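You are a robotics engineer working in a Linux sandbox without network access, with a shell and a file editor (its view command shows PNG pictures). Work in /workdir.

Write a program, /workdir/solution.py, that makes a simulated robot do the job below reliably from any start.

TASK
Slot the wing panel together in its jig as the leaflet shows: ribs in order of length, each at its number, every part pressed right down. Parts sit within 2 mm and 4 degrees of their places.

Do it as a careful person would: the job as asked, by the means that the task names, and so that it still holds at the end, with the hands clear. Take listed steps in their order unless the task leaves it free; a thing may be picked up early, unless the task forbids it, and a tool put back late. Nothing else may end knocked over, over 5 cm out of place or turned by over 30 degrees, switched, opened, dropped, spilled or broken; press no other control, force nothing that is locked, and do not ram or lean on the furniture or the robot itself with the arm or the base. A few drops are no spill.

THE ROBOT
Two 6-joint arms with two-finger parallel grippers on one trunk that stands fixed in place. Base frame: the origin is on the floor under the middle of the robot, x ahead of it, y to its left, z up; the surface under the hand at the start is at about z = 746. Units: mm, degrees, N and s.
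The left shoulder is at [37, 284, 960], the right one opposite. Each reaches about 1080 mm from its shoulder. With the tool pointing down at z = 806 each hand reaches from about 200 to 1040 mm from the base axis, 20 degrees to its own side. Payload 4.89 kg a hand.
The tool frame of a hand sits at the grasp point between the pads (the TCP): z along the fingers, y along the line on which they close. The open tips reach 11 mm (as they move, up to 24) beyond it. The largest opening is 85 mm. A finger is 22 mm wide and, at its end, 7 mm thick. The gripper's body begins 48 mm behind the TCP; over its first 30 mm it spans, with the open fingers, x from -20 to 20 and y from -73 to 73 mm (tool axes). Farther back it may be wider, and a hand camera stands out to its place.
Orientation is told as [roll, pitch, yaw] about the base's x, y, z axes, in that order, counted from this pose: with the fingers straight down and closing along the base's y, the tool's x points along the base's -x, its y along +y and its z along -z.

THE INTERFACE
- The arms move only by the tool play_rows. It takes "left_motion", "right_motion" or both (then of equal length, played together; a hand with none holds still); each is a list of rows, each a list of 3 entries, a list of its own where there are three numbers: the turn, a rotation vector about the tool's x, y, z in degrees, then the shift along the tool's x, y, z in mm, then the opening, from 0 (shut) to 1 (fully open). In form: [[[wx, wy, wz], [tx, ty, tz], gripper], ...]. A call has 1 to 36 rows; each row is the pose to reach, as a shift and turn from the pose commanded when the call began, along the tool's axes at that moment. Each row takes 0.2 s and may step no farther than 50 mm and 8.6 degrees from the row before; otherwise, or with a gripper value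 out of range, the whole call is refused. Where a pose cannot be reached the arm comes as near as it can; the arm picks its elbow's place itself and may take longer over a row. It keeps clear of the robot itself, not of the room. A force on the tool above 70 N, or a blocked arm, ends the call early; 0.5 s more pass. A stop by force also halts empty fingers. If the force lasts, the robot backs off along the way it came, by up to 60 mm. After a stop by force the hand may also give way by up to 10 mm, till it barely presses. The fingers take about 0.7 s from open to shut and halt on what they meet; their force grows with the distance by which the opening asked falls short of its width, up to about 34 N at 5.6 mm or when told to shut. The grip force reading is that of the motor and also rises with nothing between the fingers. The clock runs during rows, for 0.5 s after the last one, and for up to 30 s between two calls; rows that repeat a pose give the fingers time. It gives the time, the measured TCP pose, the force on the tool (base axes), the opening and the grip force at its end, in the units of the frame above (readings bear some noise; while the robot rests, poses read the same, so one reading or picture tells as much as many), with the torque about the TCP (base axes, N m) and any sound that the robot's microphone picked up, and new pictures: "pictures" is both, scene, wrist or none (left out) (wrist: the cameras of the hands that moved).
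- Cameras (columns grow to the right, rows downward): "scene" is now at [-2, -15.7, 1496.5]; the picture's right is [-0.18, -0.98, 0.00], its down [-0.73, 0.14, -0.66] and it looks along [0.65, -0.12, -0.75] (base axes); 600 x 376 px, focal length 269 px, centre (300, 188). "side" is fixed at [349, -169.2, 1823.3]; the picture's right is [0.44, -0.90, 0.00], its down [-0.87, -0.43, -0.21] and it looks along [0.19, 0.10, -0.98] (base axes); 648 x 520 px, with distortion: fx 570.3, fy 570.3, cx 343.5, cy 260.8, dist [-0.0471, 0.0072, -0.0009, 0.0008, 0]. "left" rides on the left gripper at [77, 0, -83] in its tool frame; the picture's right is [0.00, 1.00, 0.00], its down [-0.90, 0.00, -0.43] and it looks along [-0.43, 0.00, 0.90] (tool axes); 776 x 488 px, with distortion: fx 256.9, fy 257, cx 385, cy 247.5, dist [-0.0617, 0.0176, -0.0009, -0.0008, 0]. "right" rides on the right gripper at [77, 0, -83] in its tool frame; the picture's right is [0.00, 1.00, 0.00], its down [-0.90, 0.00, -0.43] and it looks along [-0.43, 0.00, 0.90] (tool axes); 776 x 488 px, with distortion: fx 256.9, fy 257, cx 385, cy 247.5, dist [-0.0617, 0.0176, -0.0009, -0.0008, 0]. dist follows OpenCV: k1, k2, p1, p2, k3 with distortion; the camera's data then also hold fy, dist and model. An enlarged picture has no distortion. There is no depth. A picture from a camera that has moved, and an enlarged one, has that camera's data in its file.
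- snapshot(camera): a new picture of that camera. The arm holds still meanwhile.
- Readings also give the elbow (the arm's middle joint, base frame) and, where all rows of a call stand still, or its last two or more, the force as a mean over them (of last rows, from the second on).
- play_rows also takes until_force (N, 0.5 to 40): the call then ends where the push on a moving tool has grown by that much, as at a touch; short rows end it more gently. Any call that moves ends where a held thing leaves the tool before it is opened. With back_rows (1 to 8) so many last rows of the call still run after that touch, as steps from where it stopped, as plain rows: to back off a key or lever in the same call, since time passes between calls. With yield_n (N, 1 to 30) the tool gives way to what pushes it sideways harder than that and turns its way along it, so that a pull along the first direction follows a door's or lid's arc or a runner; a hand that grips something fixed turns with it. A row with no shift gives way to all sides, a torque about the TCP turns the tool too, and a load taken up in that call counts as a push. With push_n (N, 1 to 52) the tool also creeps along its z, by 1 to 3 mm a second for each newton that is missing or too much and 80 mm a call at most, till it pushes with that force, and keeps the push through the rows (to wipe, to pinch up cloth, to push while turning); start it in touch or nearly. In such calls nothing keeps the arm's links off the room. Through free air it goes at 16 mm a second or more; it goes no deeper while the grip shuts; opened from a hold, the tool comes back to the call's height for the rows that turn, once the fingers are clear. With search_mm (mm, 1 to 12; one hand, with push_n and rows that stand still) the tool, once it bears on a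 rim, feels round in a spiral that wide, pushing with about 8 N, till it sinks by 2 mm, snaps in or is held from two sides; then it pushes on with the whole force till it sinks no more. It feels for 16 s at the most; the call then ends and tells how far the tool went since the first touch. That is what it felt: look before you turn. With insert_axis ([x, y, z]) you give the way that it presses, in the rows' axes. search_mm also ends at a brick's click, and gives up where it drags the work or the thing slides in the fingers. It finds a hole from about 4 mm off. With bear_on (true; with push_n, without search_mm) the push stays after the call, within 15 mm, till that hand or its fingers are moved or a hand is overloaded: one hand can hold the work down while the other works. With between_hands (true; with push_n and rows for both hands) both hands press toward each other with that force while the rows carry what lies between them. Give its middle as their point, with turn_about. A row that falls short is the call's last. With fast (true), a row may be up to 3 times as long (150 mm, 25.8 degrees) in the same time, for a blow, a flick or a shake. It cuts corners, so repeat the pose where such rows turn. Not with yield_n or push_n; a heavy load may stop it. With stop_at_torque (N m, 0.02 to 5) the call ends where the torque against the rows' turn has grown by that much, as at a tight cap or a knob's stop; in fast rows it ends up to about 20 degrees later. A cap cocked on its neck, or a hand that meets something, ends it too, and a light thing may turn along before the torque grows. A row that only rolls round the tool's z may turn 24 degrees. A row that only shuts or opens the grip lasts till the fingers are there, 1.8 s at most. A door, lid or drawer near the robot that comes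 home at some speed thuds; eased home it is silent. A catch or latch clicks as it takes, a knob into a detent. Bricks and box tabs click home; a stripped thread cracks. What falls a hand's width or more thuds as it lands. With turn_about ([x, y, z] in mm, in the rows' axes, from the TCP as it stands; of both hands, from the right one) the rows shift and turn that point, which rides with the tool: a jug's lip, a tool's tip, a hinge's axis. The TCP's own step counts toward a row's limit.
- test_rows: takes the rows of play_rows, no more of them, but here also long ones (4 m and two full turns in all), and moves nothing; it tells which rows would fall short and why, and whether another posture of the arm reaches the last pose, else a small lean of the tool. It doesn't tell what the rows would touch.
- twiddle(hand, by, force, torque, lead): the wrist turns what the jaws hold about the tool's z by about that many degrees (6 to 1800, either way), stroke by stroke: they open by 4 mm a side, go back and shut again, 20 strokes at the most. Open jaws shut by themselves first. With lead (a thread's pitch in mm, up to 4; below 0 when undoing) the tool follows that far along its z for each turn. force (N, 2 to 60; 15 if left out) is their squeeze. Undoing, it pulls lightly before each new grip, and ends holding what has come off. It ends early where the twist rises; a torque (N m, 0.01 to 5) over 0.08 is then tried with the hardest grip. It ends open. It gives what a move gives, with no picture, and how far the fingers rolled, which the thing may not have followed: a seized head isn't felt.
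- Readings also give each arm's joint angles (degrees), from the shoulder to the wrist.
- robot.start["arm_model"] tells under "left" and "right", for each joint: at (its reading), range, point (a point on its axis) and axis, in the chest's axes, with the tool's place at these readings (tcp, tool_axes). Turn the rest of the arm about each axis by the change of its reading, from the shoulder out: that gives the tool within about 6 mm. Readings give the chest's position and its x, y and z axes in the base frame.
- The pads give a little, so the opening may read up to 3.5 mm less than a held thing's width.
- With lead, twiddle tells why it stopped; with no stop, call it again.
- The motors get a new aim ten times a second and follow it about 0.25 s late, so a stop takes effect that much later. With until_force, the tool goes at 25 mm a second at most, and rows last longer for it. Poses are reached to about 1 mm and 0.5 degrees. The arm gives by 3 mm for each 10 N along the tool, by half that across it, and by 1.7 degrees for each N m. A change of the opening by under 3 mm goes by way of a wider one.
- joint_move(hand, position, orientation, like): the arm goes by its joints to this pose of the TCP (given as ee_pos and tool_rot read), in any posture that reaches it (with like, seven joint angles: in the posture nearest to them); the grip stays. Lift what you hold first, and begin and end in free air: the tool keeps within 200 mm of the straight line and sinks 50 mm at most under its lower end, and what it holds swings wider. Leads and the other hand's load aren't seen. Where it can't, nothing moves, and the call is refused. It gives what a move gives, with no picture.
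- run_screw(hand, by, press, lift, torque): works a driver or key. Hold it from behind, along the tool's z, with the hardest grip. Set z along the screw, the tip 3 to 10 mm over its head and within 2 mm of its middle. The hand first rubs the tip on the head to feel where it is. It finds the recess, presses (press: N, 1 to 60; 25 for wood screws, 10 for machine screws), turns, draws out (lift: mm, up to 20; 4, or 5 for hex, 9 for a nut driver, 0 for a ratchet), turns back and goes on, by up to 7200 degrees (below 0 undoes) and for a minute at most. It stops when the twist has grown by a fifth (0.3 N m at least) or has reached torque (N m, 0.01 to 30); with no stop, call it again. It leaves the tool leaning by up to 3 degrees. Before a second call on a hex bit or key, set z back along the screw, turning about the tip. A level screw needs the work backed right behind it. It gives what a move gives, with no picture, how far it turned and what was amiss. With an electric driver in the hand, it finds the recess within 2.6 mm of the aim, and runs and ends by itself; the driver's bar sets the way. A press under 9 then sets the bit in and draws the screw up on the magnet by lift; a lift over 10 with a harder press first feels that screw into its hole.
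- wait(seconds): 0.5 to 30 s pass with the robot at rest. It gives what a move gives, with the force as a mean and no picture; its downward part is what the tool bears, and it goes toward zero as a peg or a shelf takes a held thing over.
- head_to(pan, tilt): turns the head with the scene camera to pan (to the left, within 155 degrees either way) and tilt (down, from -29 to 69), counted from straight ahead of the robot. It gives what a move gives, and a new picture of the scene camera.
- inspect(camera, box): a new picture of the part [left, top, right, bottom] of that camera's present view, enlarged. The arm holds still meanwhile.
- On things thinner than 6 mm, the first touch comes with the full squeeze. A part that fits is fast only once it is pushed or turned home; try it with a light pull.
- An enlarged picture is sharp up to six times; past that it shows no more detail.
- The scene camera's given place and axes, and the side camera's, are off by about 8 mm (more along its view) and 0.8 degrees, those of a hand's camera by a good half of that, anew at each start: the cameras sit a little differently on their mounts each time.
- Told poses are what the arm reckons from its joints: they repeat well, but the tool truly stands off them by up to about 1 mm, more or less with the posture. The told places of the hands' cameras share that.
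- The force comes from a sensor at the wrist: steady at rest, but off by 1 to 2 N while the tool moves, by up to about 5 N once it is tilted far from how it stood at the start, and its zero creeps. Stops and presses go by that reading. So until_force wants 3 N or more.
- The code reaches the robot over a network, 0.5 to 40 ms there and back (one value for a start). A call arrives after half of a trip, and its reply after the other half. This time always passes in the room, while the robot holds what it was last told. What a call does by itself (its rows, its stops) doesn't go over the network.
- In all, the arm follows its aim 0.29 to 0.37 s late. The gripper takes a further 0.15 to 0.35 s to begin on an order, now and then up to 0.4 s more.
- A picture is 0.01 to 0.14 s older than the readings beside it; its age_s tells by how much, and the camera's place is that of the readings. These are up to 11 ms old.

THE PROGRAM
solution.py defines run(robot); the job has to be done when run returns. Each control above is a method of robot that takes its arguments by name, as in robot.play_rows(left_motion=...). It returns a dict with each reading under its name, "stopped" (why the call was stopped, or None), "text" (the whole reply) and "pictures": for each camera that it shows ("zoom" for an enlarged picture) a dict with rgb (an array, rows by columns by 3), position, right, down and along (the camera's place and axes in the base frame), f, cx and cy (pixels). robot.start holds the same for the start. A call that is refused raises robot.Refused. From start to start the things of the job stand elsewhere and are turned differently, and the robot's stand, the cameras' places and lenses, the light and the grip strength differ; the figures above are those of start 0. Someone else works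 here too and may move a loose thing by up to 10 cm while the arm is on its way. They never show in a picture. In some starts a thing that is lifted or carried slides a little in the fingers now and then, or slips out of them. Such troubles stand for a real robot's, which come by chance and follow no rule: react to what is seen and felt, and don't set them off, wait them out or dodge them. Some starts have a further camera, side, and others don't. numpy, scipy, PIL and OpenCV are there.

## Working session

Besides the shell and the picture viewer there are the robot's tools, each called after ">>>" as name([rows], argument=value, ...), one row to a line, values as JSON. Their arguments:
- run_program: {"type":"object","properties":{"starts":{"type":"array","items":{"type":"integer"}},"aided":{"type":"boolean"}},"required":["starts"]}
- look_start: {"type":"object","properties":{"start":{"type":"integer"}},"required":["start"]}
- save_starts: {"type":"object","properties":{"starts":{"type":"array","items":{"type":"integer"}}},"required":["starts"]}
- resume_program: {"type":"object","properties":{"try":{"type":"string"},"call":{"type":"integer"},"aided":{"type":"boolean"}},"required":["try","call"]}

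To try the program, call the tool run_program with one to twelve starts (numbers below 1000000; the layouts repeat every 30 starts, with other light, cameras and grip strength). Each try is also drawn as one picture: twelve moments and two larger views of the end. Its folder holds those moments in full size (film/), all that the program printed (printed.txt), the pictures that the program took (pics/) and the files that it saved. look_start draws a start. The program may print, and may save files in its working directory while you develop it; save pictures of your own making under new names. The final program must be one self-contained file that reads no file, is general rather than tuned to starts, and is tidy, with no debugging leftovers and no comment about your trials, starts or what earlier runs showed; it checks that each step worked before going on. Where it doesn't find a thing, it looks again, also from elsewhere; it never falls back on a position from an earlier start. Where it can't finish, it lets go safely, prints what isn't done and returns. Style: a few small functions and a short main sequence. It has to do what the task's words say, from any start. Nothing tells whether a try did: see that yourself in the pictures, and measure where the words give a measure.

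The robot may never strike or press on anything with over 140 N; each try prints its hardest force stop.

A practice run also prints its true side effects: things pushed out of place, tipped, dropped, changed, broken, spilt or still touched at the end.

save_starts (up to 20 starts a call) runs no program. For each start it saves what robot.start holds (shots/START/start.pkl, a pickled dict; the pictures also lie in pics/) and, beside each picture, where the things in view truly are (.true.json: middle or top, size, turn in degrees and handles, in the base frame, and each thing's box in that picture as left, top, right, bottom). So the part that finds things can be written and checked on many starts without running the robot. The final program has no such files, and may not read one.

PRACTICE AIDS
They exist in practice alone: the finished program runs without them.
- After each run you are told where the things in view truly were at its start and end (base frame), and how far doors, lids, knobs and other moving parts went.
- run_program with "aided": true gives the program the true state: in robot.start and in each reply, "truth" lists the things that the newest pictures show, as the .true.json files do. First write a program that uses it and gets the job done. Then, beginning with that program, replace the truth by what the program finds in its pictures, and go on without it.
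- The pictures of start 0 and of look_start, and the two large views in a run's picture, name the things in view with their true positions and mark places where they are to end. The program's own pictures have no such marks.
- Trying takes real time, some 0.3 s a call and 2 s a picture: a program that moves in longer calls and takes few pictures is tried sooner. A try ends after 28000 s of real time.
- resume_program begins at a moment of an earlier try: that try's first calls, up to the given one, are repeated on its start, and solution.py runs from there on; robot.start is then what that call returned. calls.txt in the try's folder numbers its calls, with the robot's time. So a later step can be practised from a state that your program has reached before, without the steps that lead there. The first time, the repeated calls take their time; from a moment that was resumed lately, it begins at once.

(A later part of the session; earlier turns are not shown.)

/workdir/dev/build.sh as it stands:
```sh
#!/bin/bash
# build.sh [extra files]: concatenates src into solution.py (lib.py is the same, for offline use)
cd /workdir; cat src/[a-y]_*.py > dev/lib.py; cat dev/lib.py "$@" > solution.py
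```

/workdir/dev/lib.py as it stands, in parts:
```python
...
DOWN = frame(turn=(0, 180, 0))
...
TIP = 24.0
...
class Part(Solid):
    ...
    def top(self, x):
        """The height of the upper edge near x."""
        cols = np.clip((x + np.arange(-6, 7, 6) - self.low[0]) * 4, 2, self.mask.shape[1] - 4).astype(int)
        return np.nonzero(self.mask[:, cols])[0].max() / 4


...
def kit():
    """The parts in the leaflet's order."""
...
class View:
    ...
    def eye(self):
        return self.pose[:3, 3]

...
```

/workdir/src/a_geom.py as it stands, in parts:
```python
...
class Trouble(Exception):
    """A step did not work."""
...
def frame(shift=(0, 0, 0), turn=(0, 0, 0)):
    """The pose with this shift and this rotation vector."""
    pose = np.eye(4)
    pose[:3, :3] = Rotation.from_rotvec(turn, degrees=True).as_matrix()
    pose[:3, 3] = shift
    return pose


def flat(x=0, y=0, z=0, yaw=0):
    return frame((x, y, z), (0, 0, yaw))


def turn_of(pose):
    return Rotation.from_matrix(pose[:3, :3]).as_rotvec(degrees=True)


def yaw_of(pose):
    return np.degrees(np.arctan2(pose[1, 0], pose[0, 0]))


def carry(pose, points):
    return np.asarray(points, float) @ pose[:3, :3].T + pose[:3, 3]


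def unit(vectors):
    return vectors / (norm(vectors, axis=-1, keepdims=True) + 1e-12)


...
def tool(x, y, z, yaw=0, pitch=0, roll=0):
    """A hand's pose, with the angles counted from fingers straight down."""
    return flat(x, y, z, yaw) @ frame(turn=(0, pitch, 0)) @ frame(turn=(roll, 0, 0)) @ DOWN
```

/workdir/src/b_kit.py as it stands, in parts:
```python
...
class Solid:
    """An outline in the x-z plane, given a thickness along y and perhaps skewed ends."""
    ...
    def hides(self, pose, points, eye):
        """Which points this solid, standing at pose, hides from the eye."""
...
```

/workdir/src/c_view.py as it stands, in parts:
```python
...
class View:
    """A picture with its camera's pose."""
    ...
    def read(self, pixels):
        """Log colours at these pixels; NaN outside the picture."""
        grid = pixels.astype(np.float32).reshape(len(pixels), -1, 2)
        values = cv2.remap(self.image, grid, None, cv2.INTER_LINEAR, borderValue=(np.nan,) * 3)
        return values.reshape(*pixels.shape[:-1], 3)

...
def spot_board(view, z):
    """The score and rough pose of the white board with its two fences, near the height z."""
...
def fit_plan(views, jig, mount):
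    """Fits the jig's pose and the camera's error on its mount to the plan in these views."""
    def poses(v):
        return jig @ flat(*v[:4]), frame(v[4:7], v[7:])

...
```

```bash
cd /workdir; cat > src/d_fit.py <<'EOF'
# ---------------------------------------------------------------- fitting parts to pictures

def seen_edges(part, pose, view, others):
    """Which of the part's edge points this view should show."""
    points = carry(pose, part.points)
    towards = unit(view.eye - points) @ pose[:3, :3]
    facing = np.maximum(*((towards * normals).sum(1) for normals in part.normals)) > .03
    pixels = view.pixels(points)
    shown = facing & (pixels > 3).all(1) & (pixels < np.array(view.image.shape[1::-1]) - 4).all(1)
    for solid, where in [(part, pose), *view.blinds, *others]:
        if shown.any():
            shown[shown] = ~solid.hides(where, points[shown], view.eye)
    return shown


def edge_profiles(part, pose, view, shown, offsets, blur):
    """Edge strength across each shown point, and how a step of the part moves the point."""
    points = part.points[shown]
    pixels = view.pixels(carry(pose, points))
    along = unit(view.pixels(carry(pose, points + part.tangents[shown] * .1)) - pixels)
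    across = along[:, ::-1] * [1, -1]
    scale = view.focal[0] / np.maximum(carry(inv(view.pose) @ pose, points)[:, 2:], 20)
    grid = pixels[:, None, None] + scale[:, None, None] * (
        across[:, None, None] * offsets[:, None, None] + along[:, None, None] * np.linspace(-.8, .8, 5)[:, None])
    sigma = max(blur, .7 / np.median(scale)) / (offsets[1] - offsets[0])
    slope = gaussian_filter1d(view.read(grid).mean(2), sigma, axis=1, order=1) * sigma * 2.5
    step = np.nan_to_num(norm(slope, axis=2))
    moves = [((view.pixels(carry(pose @ frame(d[:3], d[3:]), points)) - pixels) * across).sum(1) / scale[:, 0] * 100
             for d in np.eye(6) / 100]
    return step / (step + .25), np.transpose(moves)


def fit_part(part, pose, views, play, others=(), fine=.12):
    """Moves the part, within play (shift and turn in its own axes), onto the views' edges.

    Returns the pose and the share of its long edges and of its short edges that were found.
    """
    play, moved = np.array(play, float), np.zeros(6)
    lever = np.array([1, 1, 1, .3, part.length / 115, part.length / 115])
    reach = (play * lever).max()
    while True:
        blur = max(reach / 14, fine)
        offsets = np.linspace(-2.5 * reach - 3, 2.5 * reach + 3, 161)
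        masks = [seen_edges(part, pose, view, others) for view in views]
        if sum(mask.sum() for mask in masks) < 12:
            return pose, 0.0, 0.0
        found = [edge_profiles(part, pose, view, mask, offsets, blur) for view, mask in zip(views, masks) if mask.any()]
        strength, moves = (np.concatenate(column) for column in zip(*found))

        def support(steps):
            index = np.clip((steps @ moves.T - offsets[0]) / (offsets[1] - offsets[0]), 0, 159.99)
            whole, rows = index.astype(int), np.arange(len(moves))
            return strength[rows, whole] * (1 - index + whole) + strength[rows, whole + 1] * (index - whole)

        best, span = np.zeros(6), np.minimum(play, reach / lever)
        for a, b in [(1, 5), (2, 4), (0, 2), (0, 4), (1, 3), (1, 2), (1, 5), (0, 1)]:
            if span[a] or span[b]:
                steps = np.tile(best, (441, 1))
                steps[:, [a, b]] += np.mgrid[-10:11, -10:11].reshape(2, -1).T / 10 * span[[a, b]]
                strain = ((steps + moved) / (play + 1e-6)) ** 2
                best = steps[(support(steps).sum(1) - .3 * (strain + strain ** 4).sum(1)).argmax()]
        pose, moved = pose @ frame(best[:3], best[3:]), moved + best
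        if reach < .4:
            break
        reach /= 2.6
    at = support(best)
    beside = np.minimum(*(np.array([np.interp(o + side, offsets, row) for o, row in zip(moves @ best, strength)])
                          for side in (-1.6, 1.6)))
    hit = (at > .2) & (at > 1.5 * beside)
    long = abs(np.concatenate([part.tangents[mask] for mask in masks])[:, 0]) > .8
    return pose, hit[long].sum() / max(long.sum(), 8), hit[~long].sum() / max((~long).sum(), 2)


EOF
cat > src/e_hand.py <<'EOF'
# ---------------------------------------------------------------- the hands

CAMERA = frame((77, 0, -83)) @ np.array([[0, -.9023, -.4311, 0], [1, 0, 0, 0], [0, -.4311, .9023, 0], [0, 0, 0, 1]])
FINGER = Solid([(-12, -24), (12, -24), (12, 1), (-12, 1)], 9)
KNUCKLE = Solid([(-20, -100), (20, -100), (20, -24), (-20, -24)], 44)
PALM = Solid([(-38, -120), (38, -120), (38, -46), (-38, -46)], 80)


class Hand:
    """One arm, with its camera, moved and read in the jig's frame."""

    def __init__(self, robot, side, jig):
        self.robot, self.side, self.jig = robot, side, jig
        self.sign = 1 if side == "left" else -1
        self.mount = np.eye(4)
        self.gap = 85.0
        self.other = None
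        self.note(robot.start)

    def note(self, reply):
        roll, pitch, yaw = reply[f"{self.side}_tool_rot"]
        self.told = tool(*reply[f"{self.side}_ee_pos"], yaw, pitch, roll)
        self.opening = reply[f"{self.side}_opening"]
        self.force = np.array(reply[f"{self.side}_ft_force"]) @ self.jig[:3, :3]

    @property
    def pose(self):
        return inv(self.jig) @ self.told

    def play(self, poses, **options):
        """Runs through these poses, given in the tool's present frame."""
        rows = [[turn_of(pose).tolist(), pose[:3, 3].tolist(), self.gap / 85] for pose in poses]
        reply = self.robot.play_rows(**{f"{self.side}_motion": rows}, **options)
        self.note(reply)
        self.other.note(reply)
        return reply

    def move(self, *targets, gap=None, stride=40, **options):
        """Goes straight from pose to pose."""
        self.gap = self.gap if gap is None else gap
        path, last = [], self.pose
        for target in targets:
            swing = (yaw_of(target @ DOWN) - yaw_of(last @ DOWN))
            lean = turn_of(inv(flat(yaw=swing) @ last) @ target)
            shift = target[:3, 3] - last[:3, 3]
            count = int(max(norm(shift) / stride, (abs(swing) + norm(lean)) / 8)) + 1
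            for share in np.arange(1, count + 1) / count:
                path.append(flat(yaw=swing * share) @ last @ frame(turn=lean * share))
                path[-1][:3, 3] = last[:3, 3] + shift * share
            last = target
        path.append(last)
        while len(path) > 20:
            self.play([inv(self.pose) @ pose for pose in path[:17]])
            path = path[17:]
        return self.play([inv(self.pose) @ pose for pose in path], **options)

    def settle(self, target, within=.15):
        """Goes to a pose in free air and takes out what is left of the error."""
        for _ in range(4):
            self.move(target, stride=15)
            error = inv(self.pose) @ target
            if norm(error[:2, 3]) < within and abs(error[2, 3]) < .5 and abs(turn_of(error)).max() < .13:
                return

    def nudge(self, shift, rows=1, **options):
        """Shifts the commanded pose, along the jig's axes."""
        shift = np.array(shift, float) @ self.pose[:3, :3]
        return self.play([frame(shift * (k + 1) / rows) for k in range(rows)], **options)

    def grip(self, gap):
        self.gap = gap
        self.play([np.eye(4)] * 2)

    def fingers(self):
        """Solids that stand for the gripper, with their poses."""
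        reach = TIP - 13 * (self.opening / 85) ** 2.5
        sides = [(solid, self.pose @ frame((0, side * (self.opening / 2 + out), z)))
                 for solid, out, z in ((FINGER, 4, reach), (FINGER, 4, reach - 14), (KNUCKLE, 19, reach - 10))
                 for side in (-1, 1)]
        return [*sides, (PALM, self.pose)]

    def adopt(self, picture):
        view = View(picture)
        view.pose = inv(self.jig) @ view.told @ self.mount
        view.blinds = self.fingers() + self.other.fingers()
        return view

    def look(self, *targets, **options):
        """Moves and takes a picture."""
        reply = self.move(*targets, targets[-1], pictures="wrist", **options)
        return self.adopt(reply["pictures"][self.side])

    def zoom(self, points):
        """An enlarged picture that holds these points."""
        local = carry(inv(self.pose @ CAMERA @ self.mount), points)
        slopes = local[:, :2] / np.maximum(local[:, 2:], 10)
        r2 = np.minimum((slopes ** 2).sum(1, keepdims=True), 3)
        pixels = slopes * (1 - .06 * r2 + .018 * r2 ** 2) * self.focal + self.centre
        half = np.clip(np.ptp(pixels, axis=0) / 2 + 12, (66, 42), (380, 240))
        middle = np.clip((pixels.min(0) + pixels.max(0)) / 2, half, self.size - half - 1)
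        reply = self.robot.inspect(camera=self.side, box=np.r_[middle - half, middle + half].astype(int).tolist())
        return self.adopt(reply["pictures"]["zoom"])

    def calibrate(self):
        """Finds the jig and the camera's true place by looking at the plan from several sides."""
        first = self.look(tool(130, 0, 190))
        self.focal, self.centre, self.size = first.focal, first.centre, np.array(first.image.shape[1::-1])
        first.pose = first.told
        score, self.jig = spot_board(first, self.jig[2, 3])
        if score < .45:
            raise Trouble("the jig is not under the hand")
        turns = [(0, 0, 0), (0, -20, 0), (70, 0, 20), (130, 0, 0), (0, 15, 0), (-70, 0, -20), (-130, 0, 0)]
        views = [self.look(tool(90, 0, 110, *turn)) for turn in turns]
        self.jig, self.mount, share = fit_plan(views, *fit_plan(views[:1], self.jig, self.mount)[:2])
        print(self.side, 'cal', self.jig[:3, 3], yaw_of(self.jig), self.mount[:3, 3], turn_of(self.mount), share)  #DBG
        if share < .5:
            raise Trouble("the plan on the jig was not recognised")

    def rest(self):
        """Rises and goes aside."""
        here = self.pose
        self.move(flat(z=max(0, 110 - here[2, 3])) @ here, tool(-40, 400 * self.sign, 220), gap=85)


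EOF
cat > dev/dbg.py <<'EOF'
# ---- development helpers
import pickle
np.set_printoptions(precision=2, suppress=True, linewidth=170)
def draw(view, items, others=()):
    im = np.clip(np.exp(view.image) - 12, 0, 255).astype(np.uint8)
    im = cv2.resize(im, None, fx=2, fy=2, interpolation=cv2.INTER_CUBIC)
    for part, pose in items:
        m = seen_edges(part, pose, view, others)
        for u in view.pixels(carry(pose, part.points[m])):
            cv2.circle(im, tuple(int(round(a)) for a in (u * 2 + .5) * 4), 5, (0, 80, 255), -1, cv2.LINE_AA, 2)
    return im[..., ::-1]
def p6(T): return np.r_[T[:3, 3], turn_of(T)]
class Logger:
    def __init__(s, robot):
        s.r = robot; s.start = robot.start; s.Refused = robot.Refused; s.truth = list(robot.start.get('truth', [])); s.n = 0; s.last = robot.start
    def __getattr__(s, name):
        def call(**kw):
            r = getattr(s.r, name)(**kw); s.n += 1
            if r.get('truth'): s.truth = r['truth']
            if 't' in r: s.last = r
            snd = [l for l in r['text'].split('\n') if 'sound' in l.lower() or 'heard' in l.lower()]
            if r.get('stopped') or snd: print('   [%d t=%s]' % (s.n, r.get('t')), str(r.get('stopped'))[:150], snd)
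            return r
        return call
VIEWS = []
def keep(tag, views, **kw):
    out = []
    for v in views:
        d = dict(v.__dict__); d['image'] = cv2.imencode('.png', np.round(np.exp(v.image) - 12).astype(np.uint8))[1]
        d['blinds'] = [([FINGER, KNUCKLE, PALM].index(a), b) for a, b in v.blinds]
        out.append(d)
    VIEWS.append(dict(tag=tag, views=out, **kw))
def dump(): pickle.dump(VIEWS, open('views.pkl', 'wb'))
def load(run):
    L = pickle.load(open(run + '/views.pkl', 'rb'))
    for e in L:
        vs = []
        for d in e['views']:
            v = View.__new__(View); v.__dict__.update(d)
            v.image = np.log(cv2.imdecode(d['image'], 1).astype(np.float32) + 12)
            v.blinds = [([FINGER, KNUCKLE, PALM][a], b) for a, b in d['blinds']]
            vs.append(v)
        e['views'] = vs
    return L
def true_parts(truth, J):
    out = {}
    for t in truth:
        n = t['name'].replace(' strip', '')
        if n == 'wing rib':
            L = max(t['size']); n = 'rib %d' % round((180 - L) / 9); T = flat(*t['centre'][:2], t['foot_top_z'][0], t['yaw'] + 90) @ flat(45.4 - L / 2)
        elif 'spar' in n or 'edge' in n:
            T = flat(*t['centre'][:2], t['foot_top_z'][0], t['yaw'] + (180 if n == 'top spar' else 0))
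        else: continue
        out[n] = (inv(J) @ T, t['tilt'], t['foot_top_z'])
    return out
EOF
cat > dev/base1.py <<'EOF'
def grasp_pose(part, pose):
    tip = max(part.top(part.grip_x) - 12, 2.5)
    opts = [pose @ flat(part.grip_x, 0, tip + TIP, yaw) @ DOWN for yaw in (0, 180)]
    return opts
def run(robot):
    robot = Logger(robot)
    score, jig = spot_board(View(robot.start['pictures']['scene']), 752)
    L, R = Hand(robot, 'left', jig), Hand(robot, 'right', jig)
    L.other, R.other = R, L
    L.rest(); R.calibrate(); R.rest(); L.calibrate(); L.rest()
    print('CAL done', robot.n)
    parts = kit()
    T = true_parts(robot.start['truth'], R.jig)
    for part in parts: part.pose = T[part.name][0]
    try:
      for part in parts:
        h = L if 'rib' in part.name else R
        o = h.other
        others = [(p, p.pose) for p in parts if p is not part]
        k = int(np.argmin([abs(yaw_of(g @ DOWN)) for g in grasp_pose(part, part.pose)]))
        g = grasp_pose(part, part.pose)[k]
        v = h.look(flat(z=max(0, 90 - h.pose[2, 3])) @ h.pose, g @ frame((25 if part.length > 200 else -30, 0, -120 if part.length > 200 else -70)), gap=85)
        pose, a, b = fit_part(part, part.pose, [v], [5, 5, 0, 0, 0, 2], others)
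        keep(part.name + ' look', [v], pose=pose)
        print('==', part.name, robot.n, 'look', p6(inv(part.pose) @ pose), a, b)
        g = grasp_pose(part, pose)[k]
        h.move(flat(z=25) @ g, gap=part.width + 12)
        h.settle(flat(z=25) @ g, .3)
        h.nudge([0, 0, -25], 3)
        print('  at', p6(inv(g) @ h.pose), h.force, h.opening)
        h.grip(0)
        print('  shut', p6(inv(g) @ h.pose), h.force, h.opening, robot.last[h.side + '_grasp_force'])
        held = inv(g) @ pose
        h.nudge([0, 0, 45], 3)
        place = part.place
        if part.symmetric and abs(yaw_of(place @ inv(held) @ DOWN) + 90) > 90: place = place @ flat(yaw=180)
        hover = flat(z=26 if 'rib' in part.name else 24) @ place
        h.move(flat(z=20) @ hover @ inv(held))
        x, y = place[:2, 3]
        if 'rib' in part.name: o.move(flat(z=max(0, 90 - o.pose[2, 3])) @ o.pose, tool(x + 20, y - 170, 130, 90, -25), gap=85)
        else: o.move(flat(z=max(0, 90 - o.pose[2, 3])) @ o.pose, tool(x - 170, 70, 130, 0, -25), gap=85)
        h.settle(hover @ inv(held))
        pts = carry(hover, part.points)
        vs = [o.zoom(pts), h.zoom(carry(h.pose, [[0, 0, 15], [90, 0, 15]]))]
        p2, a, b = fit_part(part, h.pose @ held, vs, [4, .6, 3, .5, 2, .4], others)
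        keep(part.name + ' held', vs, pose=p2)
        print('  held', p6(inv(h.pose @ held) @ p2), a, b, 'opening', h.opening, 'obs', p6(o.pose @ DOWN))
        held = inv(h.pose) @ p2
        goal = place @ inv(held)
        clear = {'main spar': 14, 'rear spar': 14, 'leading edge': 14, 'trailing edge': 14, 'top spar': 21}.get(part.name, 20)
        h.settle(flat(z=clear) @ goal)
        f0 = h.force.copy()
        for i in range(20):
            h.nudge([0, 0, -2])
            e = (h.pose @ held)[:3, 3] - place[:3, 3]
            print('    ', e, h.force - f0, robot.last[h.side + '_wrist_torque'])
            if h.force[2] - f0[2] > (22 if e[2] < 4 else 7): break
        h.nudge([0, 0, (h.force[2] - f0[2]) / 2.4 - .5])
        h.grip(part.width + 7)
        h.nudge([0, 0, 40], 3)
        v = o.zoom(carry(place, part.points))
        p3, a, b = fit_part(part, place, [v], [3, .5, 4, .5, 2, .4], others)
        keep(part.name + ' after', [v], pose=p3)
        print('  after', p6(inv(place) @ p3), a, b, true_parts(robot.truth, R.jig).get(part.name, (np.eye(4),))[0][:3, 3])
        part.pose = place
        if part.name in ('trailing edge', 'rib 9'): h.rest()
    finally:
        dump()
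    R.rest(); L.rest()
EOF
dev/build.sh dev/dbg.py dev/base1.py
```

```text
(no output)
```

>>> run_program(starts=[2], aided=true)

```text
start 2: the program ran to its end; ended at 601 s after 491 calls; force stops 0; side effects: none; picture: runs/008_start2/film.png
truly, at the start (base frame, mm): wing rib middle [659.0, 463.0, 766.0], turned -90.0 degrees; wing rib middle [641.0, 436.0, 764.0], turned -90.0 degrees; wing rib middle [672.0, 409.0, 767.0], turned -90.0 degrees; wing rib middle [650.0, 382.0, 765.0], turned -90.0 degrees; wing rib middle [636.0, 355.0, 763.0], turned -90.0 degrees; wing rib middle [663.0, 328.0, 766.0], turned -90.0 degrees; wing rib middle [645.0, 301.0, 764.0], turned -90.0 degrees; wing rib middle [668.0, 274.0, 767.0], turned -90.0 degrees; wing rib middle [654.0, 247.0, 765.0], turned -90.0 degrees; main spar middle [710.0, -212.0, 761.0], turned 0.0 degrees; rear spar middle [710.0, -243.0, 758.0], turned 0.0 degrees; top spar middle [710.0, -274.0, 762.0], turned 0.0 degrees; leading edge strip middle [710.0, -307.0, 758.0], turned 0.0 degrees; trailing edge strip middle [710.0, -346.0, 756.0], turned 0.0 degrees; leaflet middle [949.0, 91.0, 873.0], turned -87.0 degrees; yellow video lead middle [636.0, 569.0, 743.0]
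truly, at the end (base frame, mm): wing rib middle [661.0, 58.0, 771.0], turned -90.0 degrees; wing rib middle [645.0, -94.0, 764.0], turned -90.0 degrees; wing rib middle [675.0, 173.0, 772.0], turned -90.0 degrees; wing rib middle [652.0, -17.0, 771.0], turned -90.0 degrees; wing rib middle [640.0, -132.0, 763.0], turned -90.0 degrees; wing rib middle [666.0, 96.0, 772.0], turned -90.0 degrees; wing rib middle [648.0, -56.0, 771.0], turned -90.0 degrees; wing rib middle [670.0, 134.0, 772.0], turned -90.0 degrees; wing rib middle [657.0, 20.0, 771.0], turned -90.0 degrees; main spar middle [614.0, 20.0, 761.0], turned -90.0 degrees; rear spar middle [660.0, 20.0, 758.0], turned -90.0 degrees; top spar middle [634.0, 20.0, 781.0], turned -90.0 degrees; leading edge strip middle [585.0, 20.0, 758.0], turned -90.0 degrees; trailing edge strip middle [719.0, 11.0, 762.0], turned -96.0 degrees; yellow video lead middle [636.0, 569.0, 743.0]; yellow video plug middle [729.0, 545.0, 746.0], turned -90.0 degrees
7317073 0.4186046511627907 [ 46.32 -74.9    7.46]
== rib 8 399 look [-1.12 -1.07  0.    0.    0.    0.  ] 1.0 1.0
  at [ 0.69  0.17 -0.07 -0.3  -0.1  -0.14] [-0.4 -1.   0.5] 16.4
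  shut [ 0.69 -0.23  0.13 -0.2  -0.1  -0.14] [-0.19 -2.8   0.3 ] 3.8 26.9
  held [-0.31  0.26  0.12 -0.05 -0.01 -0.15] 0.7901234567901234 0.8076923076923077 opening 3.8 obs [  67.1  -284.04  130.26   19.76  -19.64   88.79]
     [ 0.97  0.   17.65] [-0.3 -0.4 -0.1] [0.15, -0.1, 0.0]
     [ 1.08 -0.1  15.65] [ 0.  -0.1 -0.1] [0.09, -0.05, 0.0]
     [ 0.77  0.2  14.15] [0.6 0.1 0.5] [0.07, 0.03, 0.0]
     [ 1.07  0.   11.55] [ 0.3 -0.2  0.2] [0.11, -0.01, 0.0]
     [0.91 0.1  9.55] [-0.5 -0.2  0.1] [0.12, -0.13, 0.0]
     [0.81 0.2  8.05] [ 0.1 -0.3  1.3] [0.16, 0.02, 0.0]
     [0.75 0.2  7.85] [-0.5 -0.2  4.3] [0.18, 0.08, -0.01]
     [ 0.89 -0.5   7.55] [-1.3  0.8  7.7] [0.11, 0.19, -0.02]
  after [ 1.41 -0.1  -1.85  0.05  0.16  0.08] 0.23376623376623376 0.3888888888888889 [  47.8  -113.13   -0.54]
== rib 9 432 look [-0.5 -1.   0.   0.   0.   0. ] 1.0 0.9487179487179487
  at [ 0.21  0.09  0.23 -0.    0.2   0.26] [-0.2 -0.4  0.5] 16.4
  shut [ 0.21 -0.11  0.13 -0.    0.1   0.26] [ 0.  -1.5  0.5] 3.8 26.7
  held [-0.46  0.42 -0.98  0.   -2.04 -0.16] 0.5333333333333333 0.7058823529411765 opening 3.8 obs [  65.37 -321.74  129.16   19.36  -19.53   88.41]
     [ 0.3   0.39 17.77] [-0.6  0.1  0.6] [0.1, -0.1, 0.0]
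     [ 0.2   0.39 15.67] [-0.8  0.1  0.5] [0.09, -0.13, -0.01]
     [ 0.3   0.29 13.87] [-0.1 -0.4  0.3] [0.17, -0.02, 0.0]
     [ 0.4   0.59 11.67] [-0.3 -0.6  0.3] [0.18, -0.05, 0.0]
     [ 0.04  0.39 10.58] [-0.5 -0.3  2.3] [0.14, 0.03, -0.01]
     [-0.18  0.39 10.08] [-0.8 -0.4  6.3] [0.2, 0.18, -0.02]
     [0.22 0.19 9.48] [-0.6 -0.   7.2] [0.16, 0.2, -0.01]
  after [ 0.83 -0.05 -2.33  0.05  0.24  0.01] 0.36363636363636365 0.45454545454545453 [  47.27 -151.13   -0.54]
== top spar 465 look [ 0.64  0.97  0.    0.    0.   -0.02] 0.9322033898305084 1.0
  at [-0.04 -0.34  0.35 -0.1   0.1  -0.02] [0.4 0.2 0.5] 15.7
  shut [-0.04 -0.04  0.45 -0.1   0.1  -0.02] [-0.1  2.2  0.3] 3.8 26.0
  held [-1.43  0.18  0.3   0.05 -0.    0.13] 0.9398907103825137 1.0 opening 3.8 obs [-124.56   69.96  130.22    0.    -25.      0.01]
     [-0.41 -0.11 19.33] [0.3 0.1 1.3] [0.06, 0.02, 0.02]
     [-0.21  0.24 18.79] [-0.3 -0.4  4.2] [0.15, 0.0, 0.03]
     [ 0.03  0.64 18.02] [-0.2 -0.2  7.2] [0.17, 0.13, 0.03]
  after [ 0.35 -0.53  6.13  0.2   1.95 -0.11] 0.9141104294478528 0.6 [44.46  0.88 12.46]
```

```bash
cd /workdir; grep -n "" runs/008_start2/printed.txt | head -110 | cut -c1-170
```

```text
1:right cal [589.54  19.1  752.54] 0.03408355319180062 [-1.47  1.53 -9.69] [ 0.3   0.26 -0.27] 0.9202008928571429
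2:left cal [589.73  20.31 751.28] -0.1061197341810374 [1.58 2.33 3.54] [ 0.14 -0.27  0.23] 0.9235491071428571
3:CAL done 21
4:== main spar 22 look [-0.33 -0.86  0.    0.    0.    0.05] 1.0 0.8125
5:  at [-0.73  0.06 -0.6  -0.4  -0.3   0.25] [0.1 0.2 0.5] 16.1
6:  shut [-0.73  0.16 -0.6  -0.4  -0.3   0.25] [0.3 0.5 0.6] 3.8 26.8
7:  held [ 0.09 -0.43  0.03  0.15  0.28  0.01] 0.9646464646464646 0.8587570621468926 opening 3.8 obs [-146.86   70.62  129.92   -0.08  -24.7     0.08]
8:     [-0.56 -0.55 12.09] [0.2 0.3 0.3] [-0.07, 0.0, 0.01]
9:     [-0.26 -0.25 10.19] [ 0.4 -0.   0.6] [-0.04, 0.03, 0.03]
10:     [-0.46 -0.35  8.19] [ 0.5 -0.6  0.9] [0.04, 0.05, 0.01]
11:     [-0.36 -0.35  5.99] [0.2 0.2 0.4] [-0.06, -0.01, 0.01]
12:     [-0.36 -0.75  4.19] [ 0.3 -0.1  0.5] [-0.03, 0.01, 0.0]
13:     [-0.16 -0.3   1.89] [ 0.6 -0.   0.9] [-0.06, -0.03, -0.04]
14:     [ 0.04 -0.4   0.09] [ 0.2 -0.4  1.4] [-0.07, -0.03, -0.05]
15:     [ 0.19 -0.3  -0.01] [-0.4 -0.3  5.7] [-0.25, 0.05, -0.03]
16:     [ 0.29 -0.3  -0.01] [-1.1 -1.5  8.8] [0.01, 0.07, -0.04]
17:     [ 0.39 -0.2  -0.11] [-2.6 -2.3 13.9] [-0.07, 0.07, -0.06]
18:     [ 0.49 -0.2  -0.31] [-3.4 -2.8 17.5] [-0.1, 0.05, -0.01]
19:     [ 0.6  -0.05 -0.31] [-2.5 -2.8 21.8] [-0.15, 0.03, -0.04]
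20:     [ 0.6   0.05 -0.51] [-3.6 -3.9 25.8] [-0.09, 0.06, -0.04]
21:  after [-0.3   0.4  -0.22 -0.1  -0.    0.04] 0.9263157894736842 0.8622754491017964 [24.46  0.89 -0.54]
22:== rear spar 60 look [ 0.   -1.14  0.    0.    0.    0.03] 1.0 0.84375
23:  at [ 0.3   0.94  0.4  -0.4   0.1  -0.37] [-0.1 -0.2  0.5] 16.1
24:  shut [ 0.2   0.34  0.2  -0.4   0.1  -0.27] [0.2 1.2 0.1] 3.8 27.2
25:  held [ 1.1  -0.45 -0.42  0.15 -0.12 -0.05] 0.949238578680203 0.8441558441558441 opening 3.8 obs [-100.06   69.81  130.72    0.    -25.3     0.01]
26:     [-0.64  0.31 11.74] [0.  0.1 0.6] [-0.04, 0.08, 0.0]
27:     [-0.49  0.41  9.74] [-0.3  0.   0.3] [-0.03, 0.03, 0.01]
28:     [0.41 0.61 7.94] [-0.6 -0.3  0.9] [0.01, -0.01, 0.02]
29:     [-0.39  0.41  5.94] [-0.3 -0.4  0.6] [0.03, 0.03, 0.02]
30:     [0.06 0.3  4.53] [-0.8 -1.2  1.8] [0.13, 0.03, 0.09]
31:     [0.16 0.01 1.94] [ 0.2 -0.1  1. ] [0.02, 0.06, -0.02]
32:     [ 0.41 -0.08  0.44] [-0.5 -0.2  2.1] [-0.26, 0.01, 0.01]
33:     [ 0.21 -0.18 -0.26] [-0.9 -0.3  4.1] [-0.2, 0.0, 0.02]
34:     [ 0.21 -0.08 -0.36] [-2.1 -0.9  9.5] [-0.23, 0.05, 0.03]
35:     [ 0.41 -0.03 -0.36] [-3.2 -2.  13.1] [-0.18, 0.05, 0.02]
36:     [ 0.51  0.07 -0.36] [-3.7 -2.2 15.9] [-0.2, 0.09, 0.02]
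37:     [ 0.51  0.12 -0.46] [-5.1 -3.2 20.2] [-0.19, 0.16, 0.0]
38:     [ 0.51  0.16 -0.46] [-3.1 -2.9 23.2] [-0.18, 0.06, 0.02]
39:  after [-0.18  0.4  -0.31 -0.15  0.03 -0.03] 0.9336734693877551 0.875 [70.46  0.86 -0.54]
40:== leading edge 98 look [-0.33 -0.72  0.    0.    0.    0.03] 0.8306451612903226 1.0
41:  at [ 0.07 -0.48 -0.4  -0.3   0.2   0.03] [-0.1  0.7  0.4] 22.4
42:  shut [ 0.07 -0.28 -0.3   0.2   0.2   0.03] [ 0.1 -0.2  0.6] 10.1 29.5
43:  held [ 1.78 -0.15  0.39 -0.15 -0.02  0.2 ] 0.7111111111111111 0.875 opening 10.1 obs [-175.26   69.97  130.52    0.06  -24.7    -0.17]
44:     [ 0.46  0.23 12.55] [-0.1  0.2  0.5] [-0.06, 0.0, 0.0]
45:     [ 0.56  0.23 10.75] [-0.2  0.2  0.3] [-0.06, 0.01, 0.0]
46:     [ 0.56 -0.07  8.45] [0.1 0.1 0.4] [-0.05, 0.04, 0.02]
47:     [0.46 0.32 6.74] [0.2 0.4 1.2] [0.14, 0.07, 0.02]
48:     [-0.04 -0.37  3.85] [0.2 0.8 0.3] [-0.14, 0.06, 0.01]
49:     [ 0.26 -0.22  2.15] [ 0.8 -0.3  0.5] [-0.02, -0.01, 0.0]
50:     [ 0.16 -0.81  0.05] [ 0.9 -0.3  0.5] [-0.09, 0.06, 0.09]
51:     [ 0.16 -0.71  0.05] [-0.  -0.7  4.4] [0.01, 0.09, -0.02]
52:     [ 0.36 -0.61 -0.05] [-1.5 -1.6  8.8] [0.01, 0.08, -0.02]
53:     [ 0.46 -0.57 -0.15] [-2.3 -2.3 12.7] [-0.23, 0.11, 0.01]
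54:     [ 0.66 -0.57 -0.15] [-3.7 -3.  17.4] [-0.22, 0.18, -0.03]
55:     [ 0.66 -0.57 -0.25] [-4.3 -4.1 20.7] [-0.09, 0.2, 0.0]
56:     [ 0.75 -0.57 -0.25] [-3.2 -4.2 24.4] [-0.13, 0.16, -0.01]
57:  after [ 0.09  0.3  -0.4   0.2   0.15  0.05] 0.6559139784946236 0.75 [-4.54  0.9  -0.54]
58:== trailing edge 136 look [-0.31 -1.09  0.    0.    0.    0.  ] 0.992 1.0
59:  at [-0.21 -0.31  0.2   0.4   0.3   0.3 ] [0.  0.4 0.3] 28.0
60:  shut [-0.11  0.19  0.    0.3   0.3   0.3 ] [-0.2  2.5  0.2] 15.7 29.8
61:   [146 t=209.3] stopped in row 2 (right hand): the held thing left the tool; the commanded pose is now the measured one []
62:  held [-2.82 -0.71 -2.53  0.15 -2.3   0.45] 0.4011627906976744 0.3333333333333333 opening 0.0 obs [-175.26   69.97  130.52    0.06  -24.7    -0.17]
63:     [-0.36 -0.16 11.99] [0.2 0.2 0.2] [-0.09, 0.05, 0.01]
64:     [-0.26 -0.36  9.99] [0.2 0.2 0.4] [-0.08, 0.06, 0.01]
65:     [-0.16 -0.36  7.79] [0.3 0.1 0.3] [-0.07, 0.06, 0.01]
66:     [-0.41 -0.45  5.79] [0.2 0.1 0.3] [-0.07, 0.06, 0.01]
67:     [-0.51 -0.45  3.69] [0.1 0.3 0.3] [-0.1, 0.03, 0.01]
68:     [-0.26 -0.46  3.39] [0.  0.  3.3] [-0.12, 0.07, 0.02]
69:     [-0.06 -0.46  3.29] [-0.7 -0.3  6. ] [-0.18, 0.11, 0.01]
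70:     [ 0.39 -0.47  3.09] [ 0.6 -0.   9.4] [-0.17, 0.11, 0.0]
71:     [ 0.28 -0.52  2.98] [-0.2 -1.2 13. ] [-0.17, 0.15, 0.02]
72:     [ 0.28 -0.42  2.88] [-1.2 -1.6 16.7] [-0.23, 0.2, 0.03]
73:     [ 0.28 -0.42  2.78] [-2.9 -2.1 20.8] [-0.29, 0.24, 0.01]
74:     [ 0.26 -0.47  2.67] [-3.7 -2.6 24.6] [-0.32, 0.31, 0.02]
75:  after [ 1.74  0.05 -1.14 -0.05 -1.    0.04] 0.32894736842105265 0.5714285714285714 [124.46  -6.17  -0.54]
76:== rib 1 174 look [-0.65 -1.    0.    0.    0.    0.  ] 1.0 0.9512195121951219
77:  at [ 0.6  -0.11  0.13  0.1   0.    0.36] [ 0.5 -0.5  0.3] 15.7
78:  shut [ 0.6  -0.11  0.03  0.1   0.    0.36] [ 0.2 -0.7  0.5] 3.8 26.5
79:  held [ 0.45  0.39  0.24 -0.05  0.1   0.22] 0.9473684210526315 0.9076923076923077 opening 3.8 obs [ 66.95 -18.04 130.46  19.66 -19.7   88.3 ]
80:     [-0.52  0.16 17.26] [0.2 0.2 0.1] [0.06, 0.01, 0.01]
81:     [-0.44  0.06 15.06] [ 0.1 -0.1 -0.1] [0.09, 0.01, 0.0]
82:     [-0.74  0.16 13.96] [ 0.3 -0.1  0.1] [0.08, 0.04, 0.01]
83:     [-0.44  0.06 11.86] [ 0.  -0.4  0.2] [0.14, -0.01, 0.01]
84:     [-0.44  0.06  9.66] [-0.1 -0.2  0.7] [0.11, -0.01, 0.0]
85:     [ 0.13 -0.04  9.36] [0.5 0.1 4. ] [0.09, 0.0, 0.01]
86:     [ 1.   -0.14  8.96] [ 0.3 -0.1  7.9] [0.14, -0.06, 0.02]
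87:  after [ 0.64 -0.15  3.17 -0.05 -3.32  0.45] 0.9818181818181818 0.9107142857142857 [ 45.46 152.87  -0.54]
88:== rib 2 206 look [-0.81 -1.07  0.    0.    0.    0.  ] 1.0 0.975609756097561
89:  at [ 0.31  0.67  0.03 -0.    0.3   0.16] [ 0.1 -0.5  0.3] 15.7
90:  shut [0.41 0.37 0.03 0.2  0.3  0.06] [ 0.2 -2.2 -0.1] 3.8 26.5
91:  held [ 0.4   0.46  0.18 -0.15 -0.17  0.29] 0.9210526315789473 0.9047619047619048 opening 3.8 obs [ 65.63 -55.74 130.56  19.66 -19.7   88.3 ]
92:     [ 0.    0.03 17.9 ] [0.7 0.  0. ] [0.1, 0.05, 0.01]
93:     [-0.2   0.03 15.9 ] [ 0.4 -0.2  0.5] [0.14, 0.0, 0.01]
94:     [-0.1   0.23 13.7 ] [ 0.5  0.  -0.3] [0.11, 0.01, 0.02]
95:     [-0.1   0.03 12.7 ] [0.1 0.1 0.1] [0.09, -0.03, 0.01]
96:     [-0.2  -0.07 10.3 ] [0.1 0.4 0.4] [0.05, -0.04, 0.01]
97:     [0.   0.03 8.5 ] [0.3 0.2 0.9] [0.1, -0.01, 0.01]
98:     [ 0.3  -0.07  8.2 ] [-0.2  0.5  4.6] [0.09, 0.04, 0.01]
99:     [ 0.4  -0.37  8.1 ] [-0.6  0.7  8.3] [0.11, 0.09, 0.02]
100:  after [ 0.36 -0.03  2.98  0.3  -2.95  0.39] 0.5046728971962616 0.8947368421052632 [ 45.93 114.87  -0.54]
101:== rib 3 239 look [-0.38 -0.97  0.    0.    0.    0.  ] 1.0 1.0
102:  at [-0.23 -0.53  0.13  0.2  -0.2  -0.34] [ 0.  -0.7  0.3] 16.1
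103:  shut [-0.33 -0.43  0.13  0.2  -0.2  -0.34] [ 0.1 -0.6  0.6] 3.8 26.2
104:  held [-0.85  0.46  0.34 -0.05  0.22  0.08] 0.8932038834951457 0.9655172413793104 opening 3.8 obs [ 66.31 -93.44 129.76  19.66 -19.7   88.3 ]
105:     [ 0.85  0.05 17.66] [ 0.1 -0.1  0.6] [0.13, -0.03, 0.01]
106:     [ 0.65 -0.05 15.56] [ 0.4 -0.2  0.2] [0.14, 0.03, 0.01]
107:     [ 0.45 -0.05 13.36] [-0.2  0.7  0.1] [0.02, -0.06, 0.01]
108:     [ 0.25  0.05 11.36] [0.1 0.3 0.4] [0.08, -0.01, 0.01]
109:     [ 0.42 -0.02  9.96] [0. 0. 2.] [0.1, -0.12, 0.01]
110:     [ 0.63 -0.02  9.16] [-0.8  0.3  2.9] [0.1, -0.27, 0.01]
```

View /workdir/runs/008_start2/film.png

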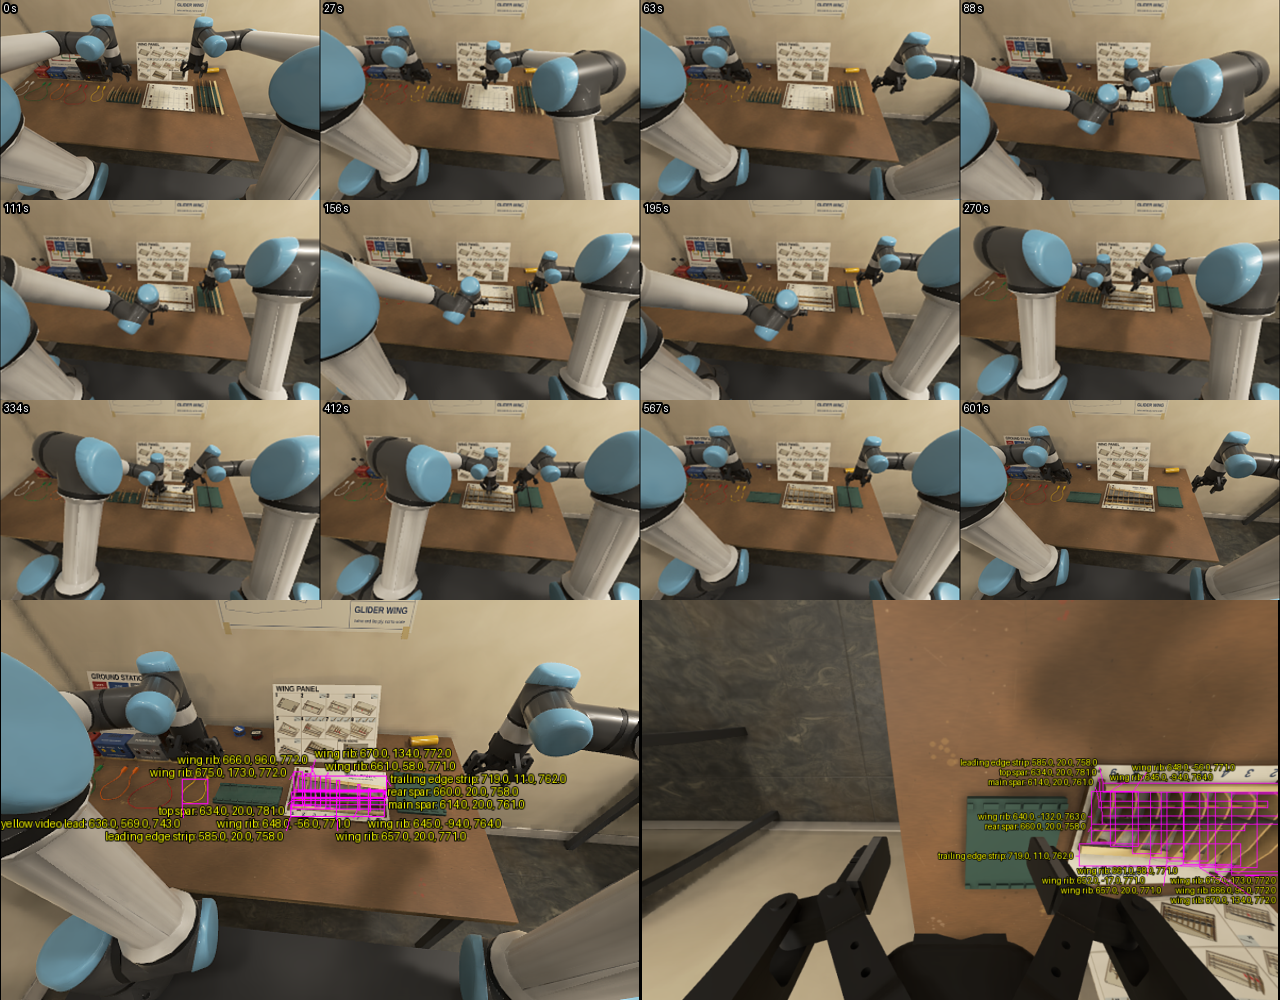

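```bash
cd /workdir; ls -l --time-style=full-iso runs/008_start2/ | cut -c30-; sed -n '134,150p' runs/008_start2/calls.txt | tr '\n' ';'; cd dev; cat > show.py <<'EOF'
import sys
exec(open('/workdir/dev/lib.py').read()); exec(open('/workdir/dev/dbg.py').read())
L=load(sys.argv[1]); K={p.name:p for p in kit()}
ims=[]
for pat in sys.argv[2:]:
    for i,e in enumerate(L):
        if e['tag']==pat or str(i)==pat:
            n=[k for k in K if e['tag'].startswith(k)]
            for v in e['views']:
                im=draw(v,[(K[n[0]],e['pose'])] if n and e.get('pose') is not None else [])
                im=cv2.resize(im,(970,610),interpolation=cv2.INTER_AREA); cv2.putText(im,f"{i} {e['tag']}",(5,20),0,.7,(0,255,255),2); ims.append(im)
if len(ims)%2: ims.append(ims[0]*0)
cv2.imwrite('/workdir/pics/s.png',np.vstack([np.hstack(ims[i:i+2]) for i in range(0,len(ims),2)]))
EOF
python3 show.py ../runs/008_start2 "leading edge held" "trailing edge held" "rib 1 held"
```

```text
0554 1970-01-01 00:00:00.000000000 +0000 calls.txt
4096 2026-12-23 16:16:49.097606380 +0000 film
1513 1970-01-01 00:00:00.000000000 +0000 film.png
4096 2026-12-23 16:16:19.982929943 +0000 pics
4093 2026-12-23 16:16:20.085605156 +0000 printed.txt
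8416 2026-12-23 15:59:49.009563354 +0000 solution.py
9160 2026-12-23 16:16:20.105605157 +0000 views.pkl
134 190.8 s play_rows;135 190.9 s inspect;136 194.6 s play_rows;137 196.8 s play_rows;138 197.8 s play_rows;139 198.8 s play_rows;140 199.9 s play_rows;141 200.9 s play_rows;142 202.2 s play_rows;143 203.8 s play_rows;144 205.0 s play_rows;145 208.5 s play_rows;146 209.3 s play_rows;147 210.6 s play_rows;148 211.6 s play_rows;149 212.6 s play_rows;150 213.7 s play_rows;
```

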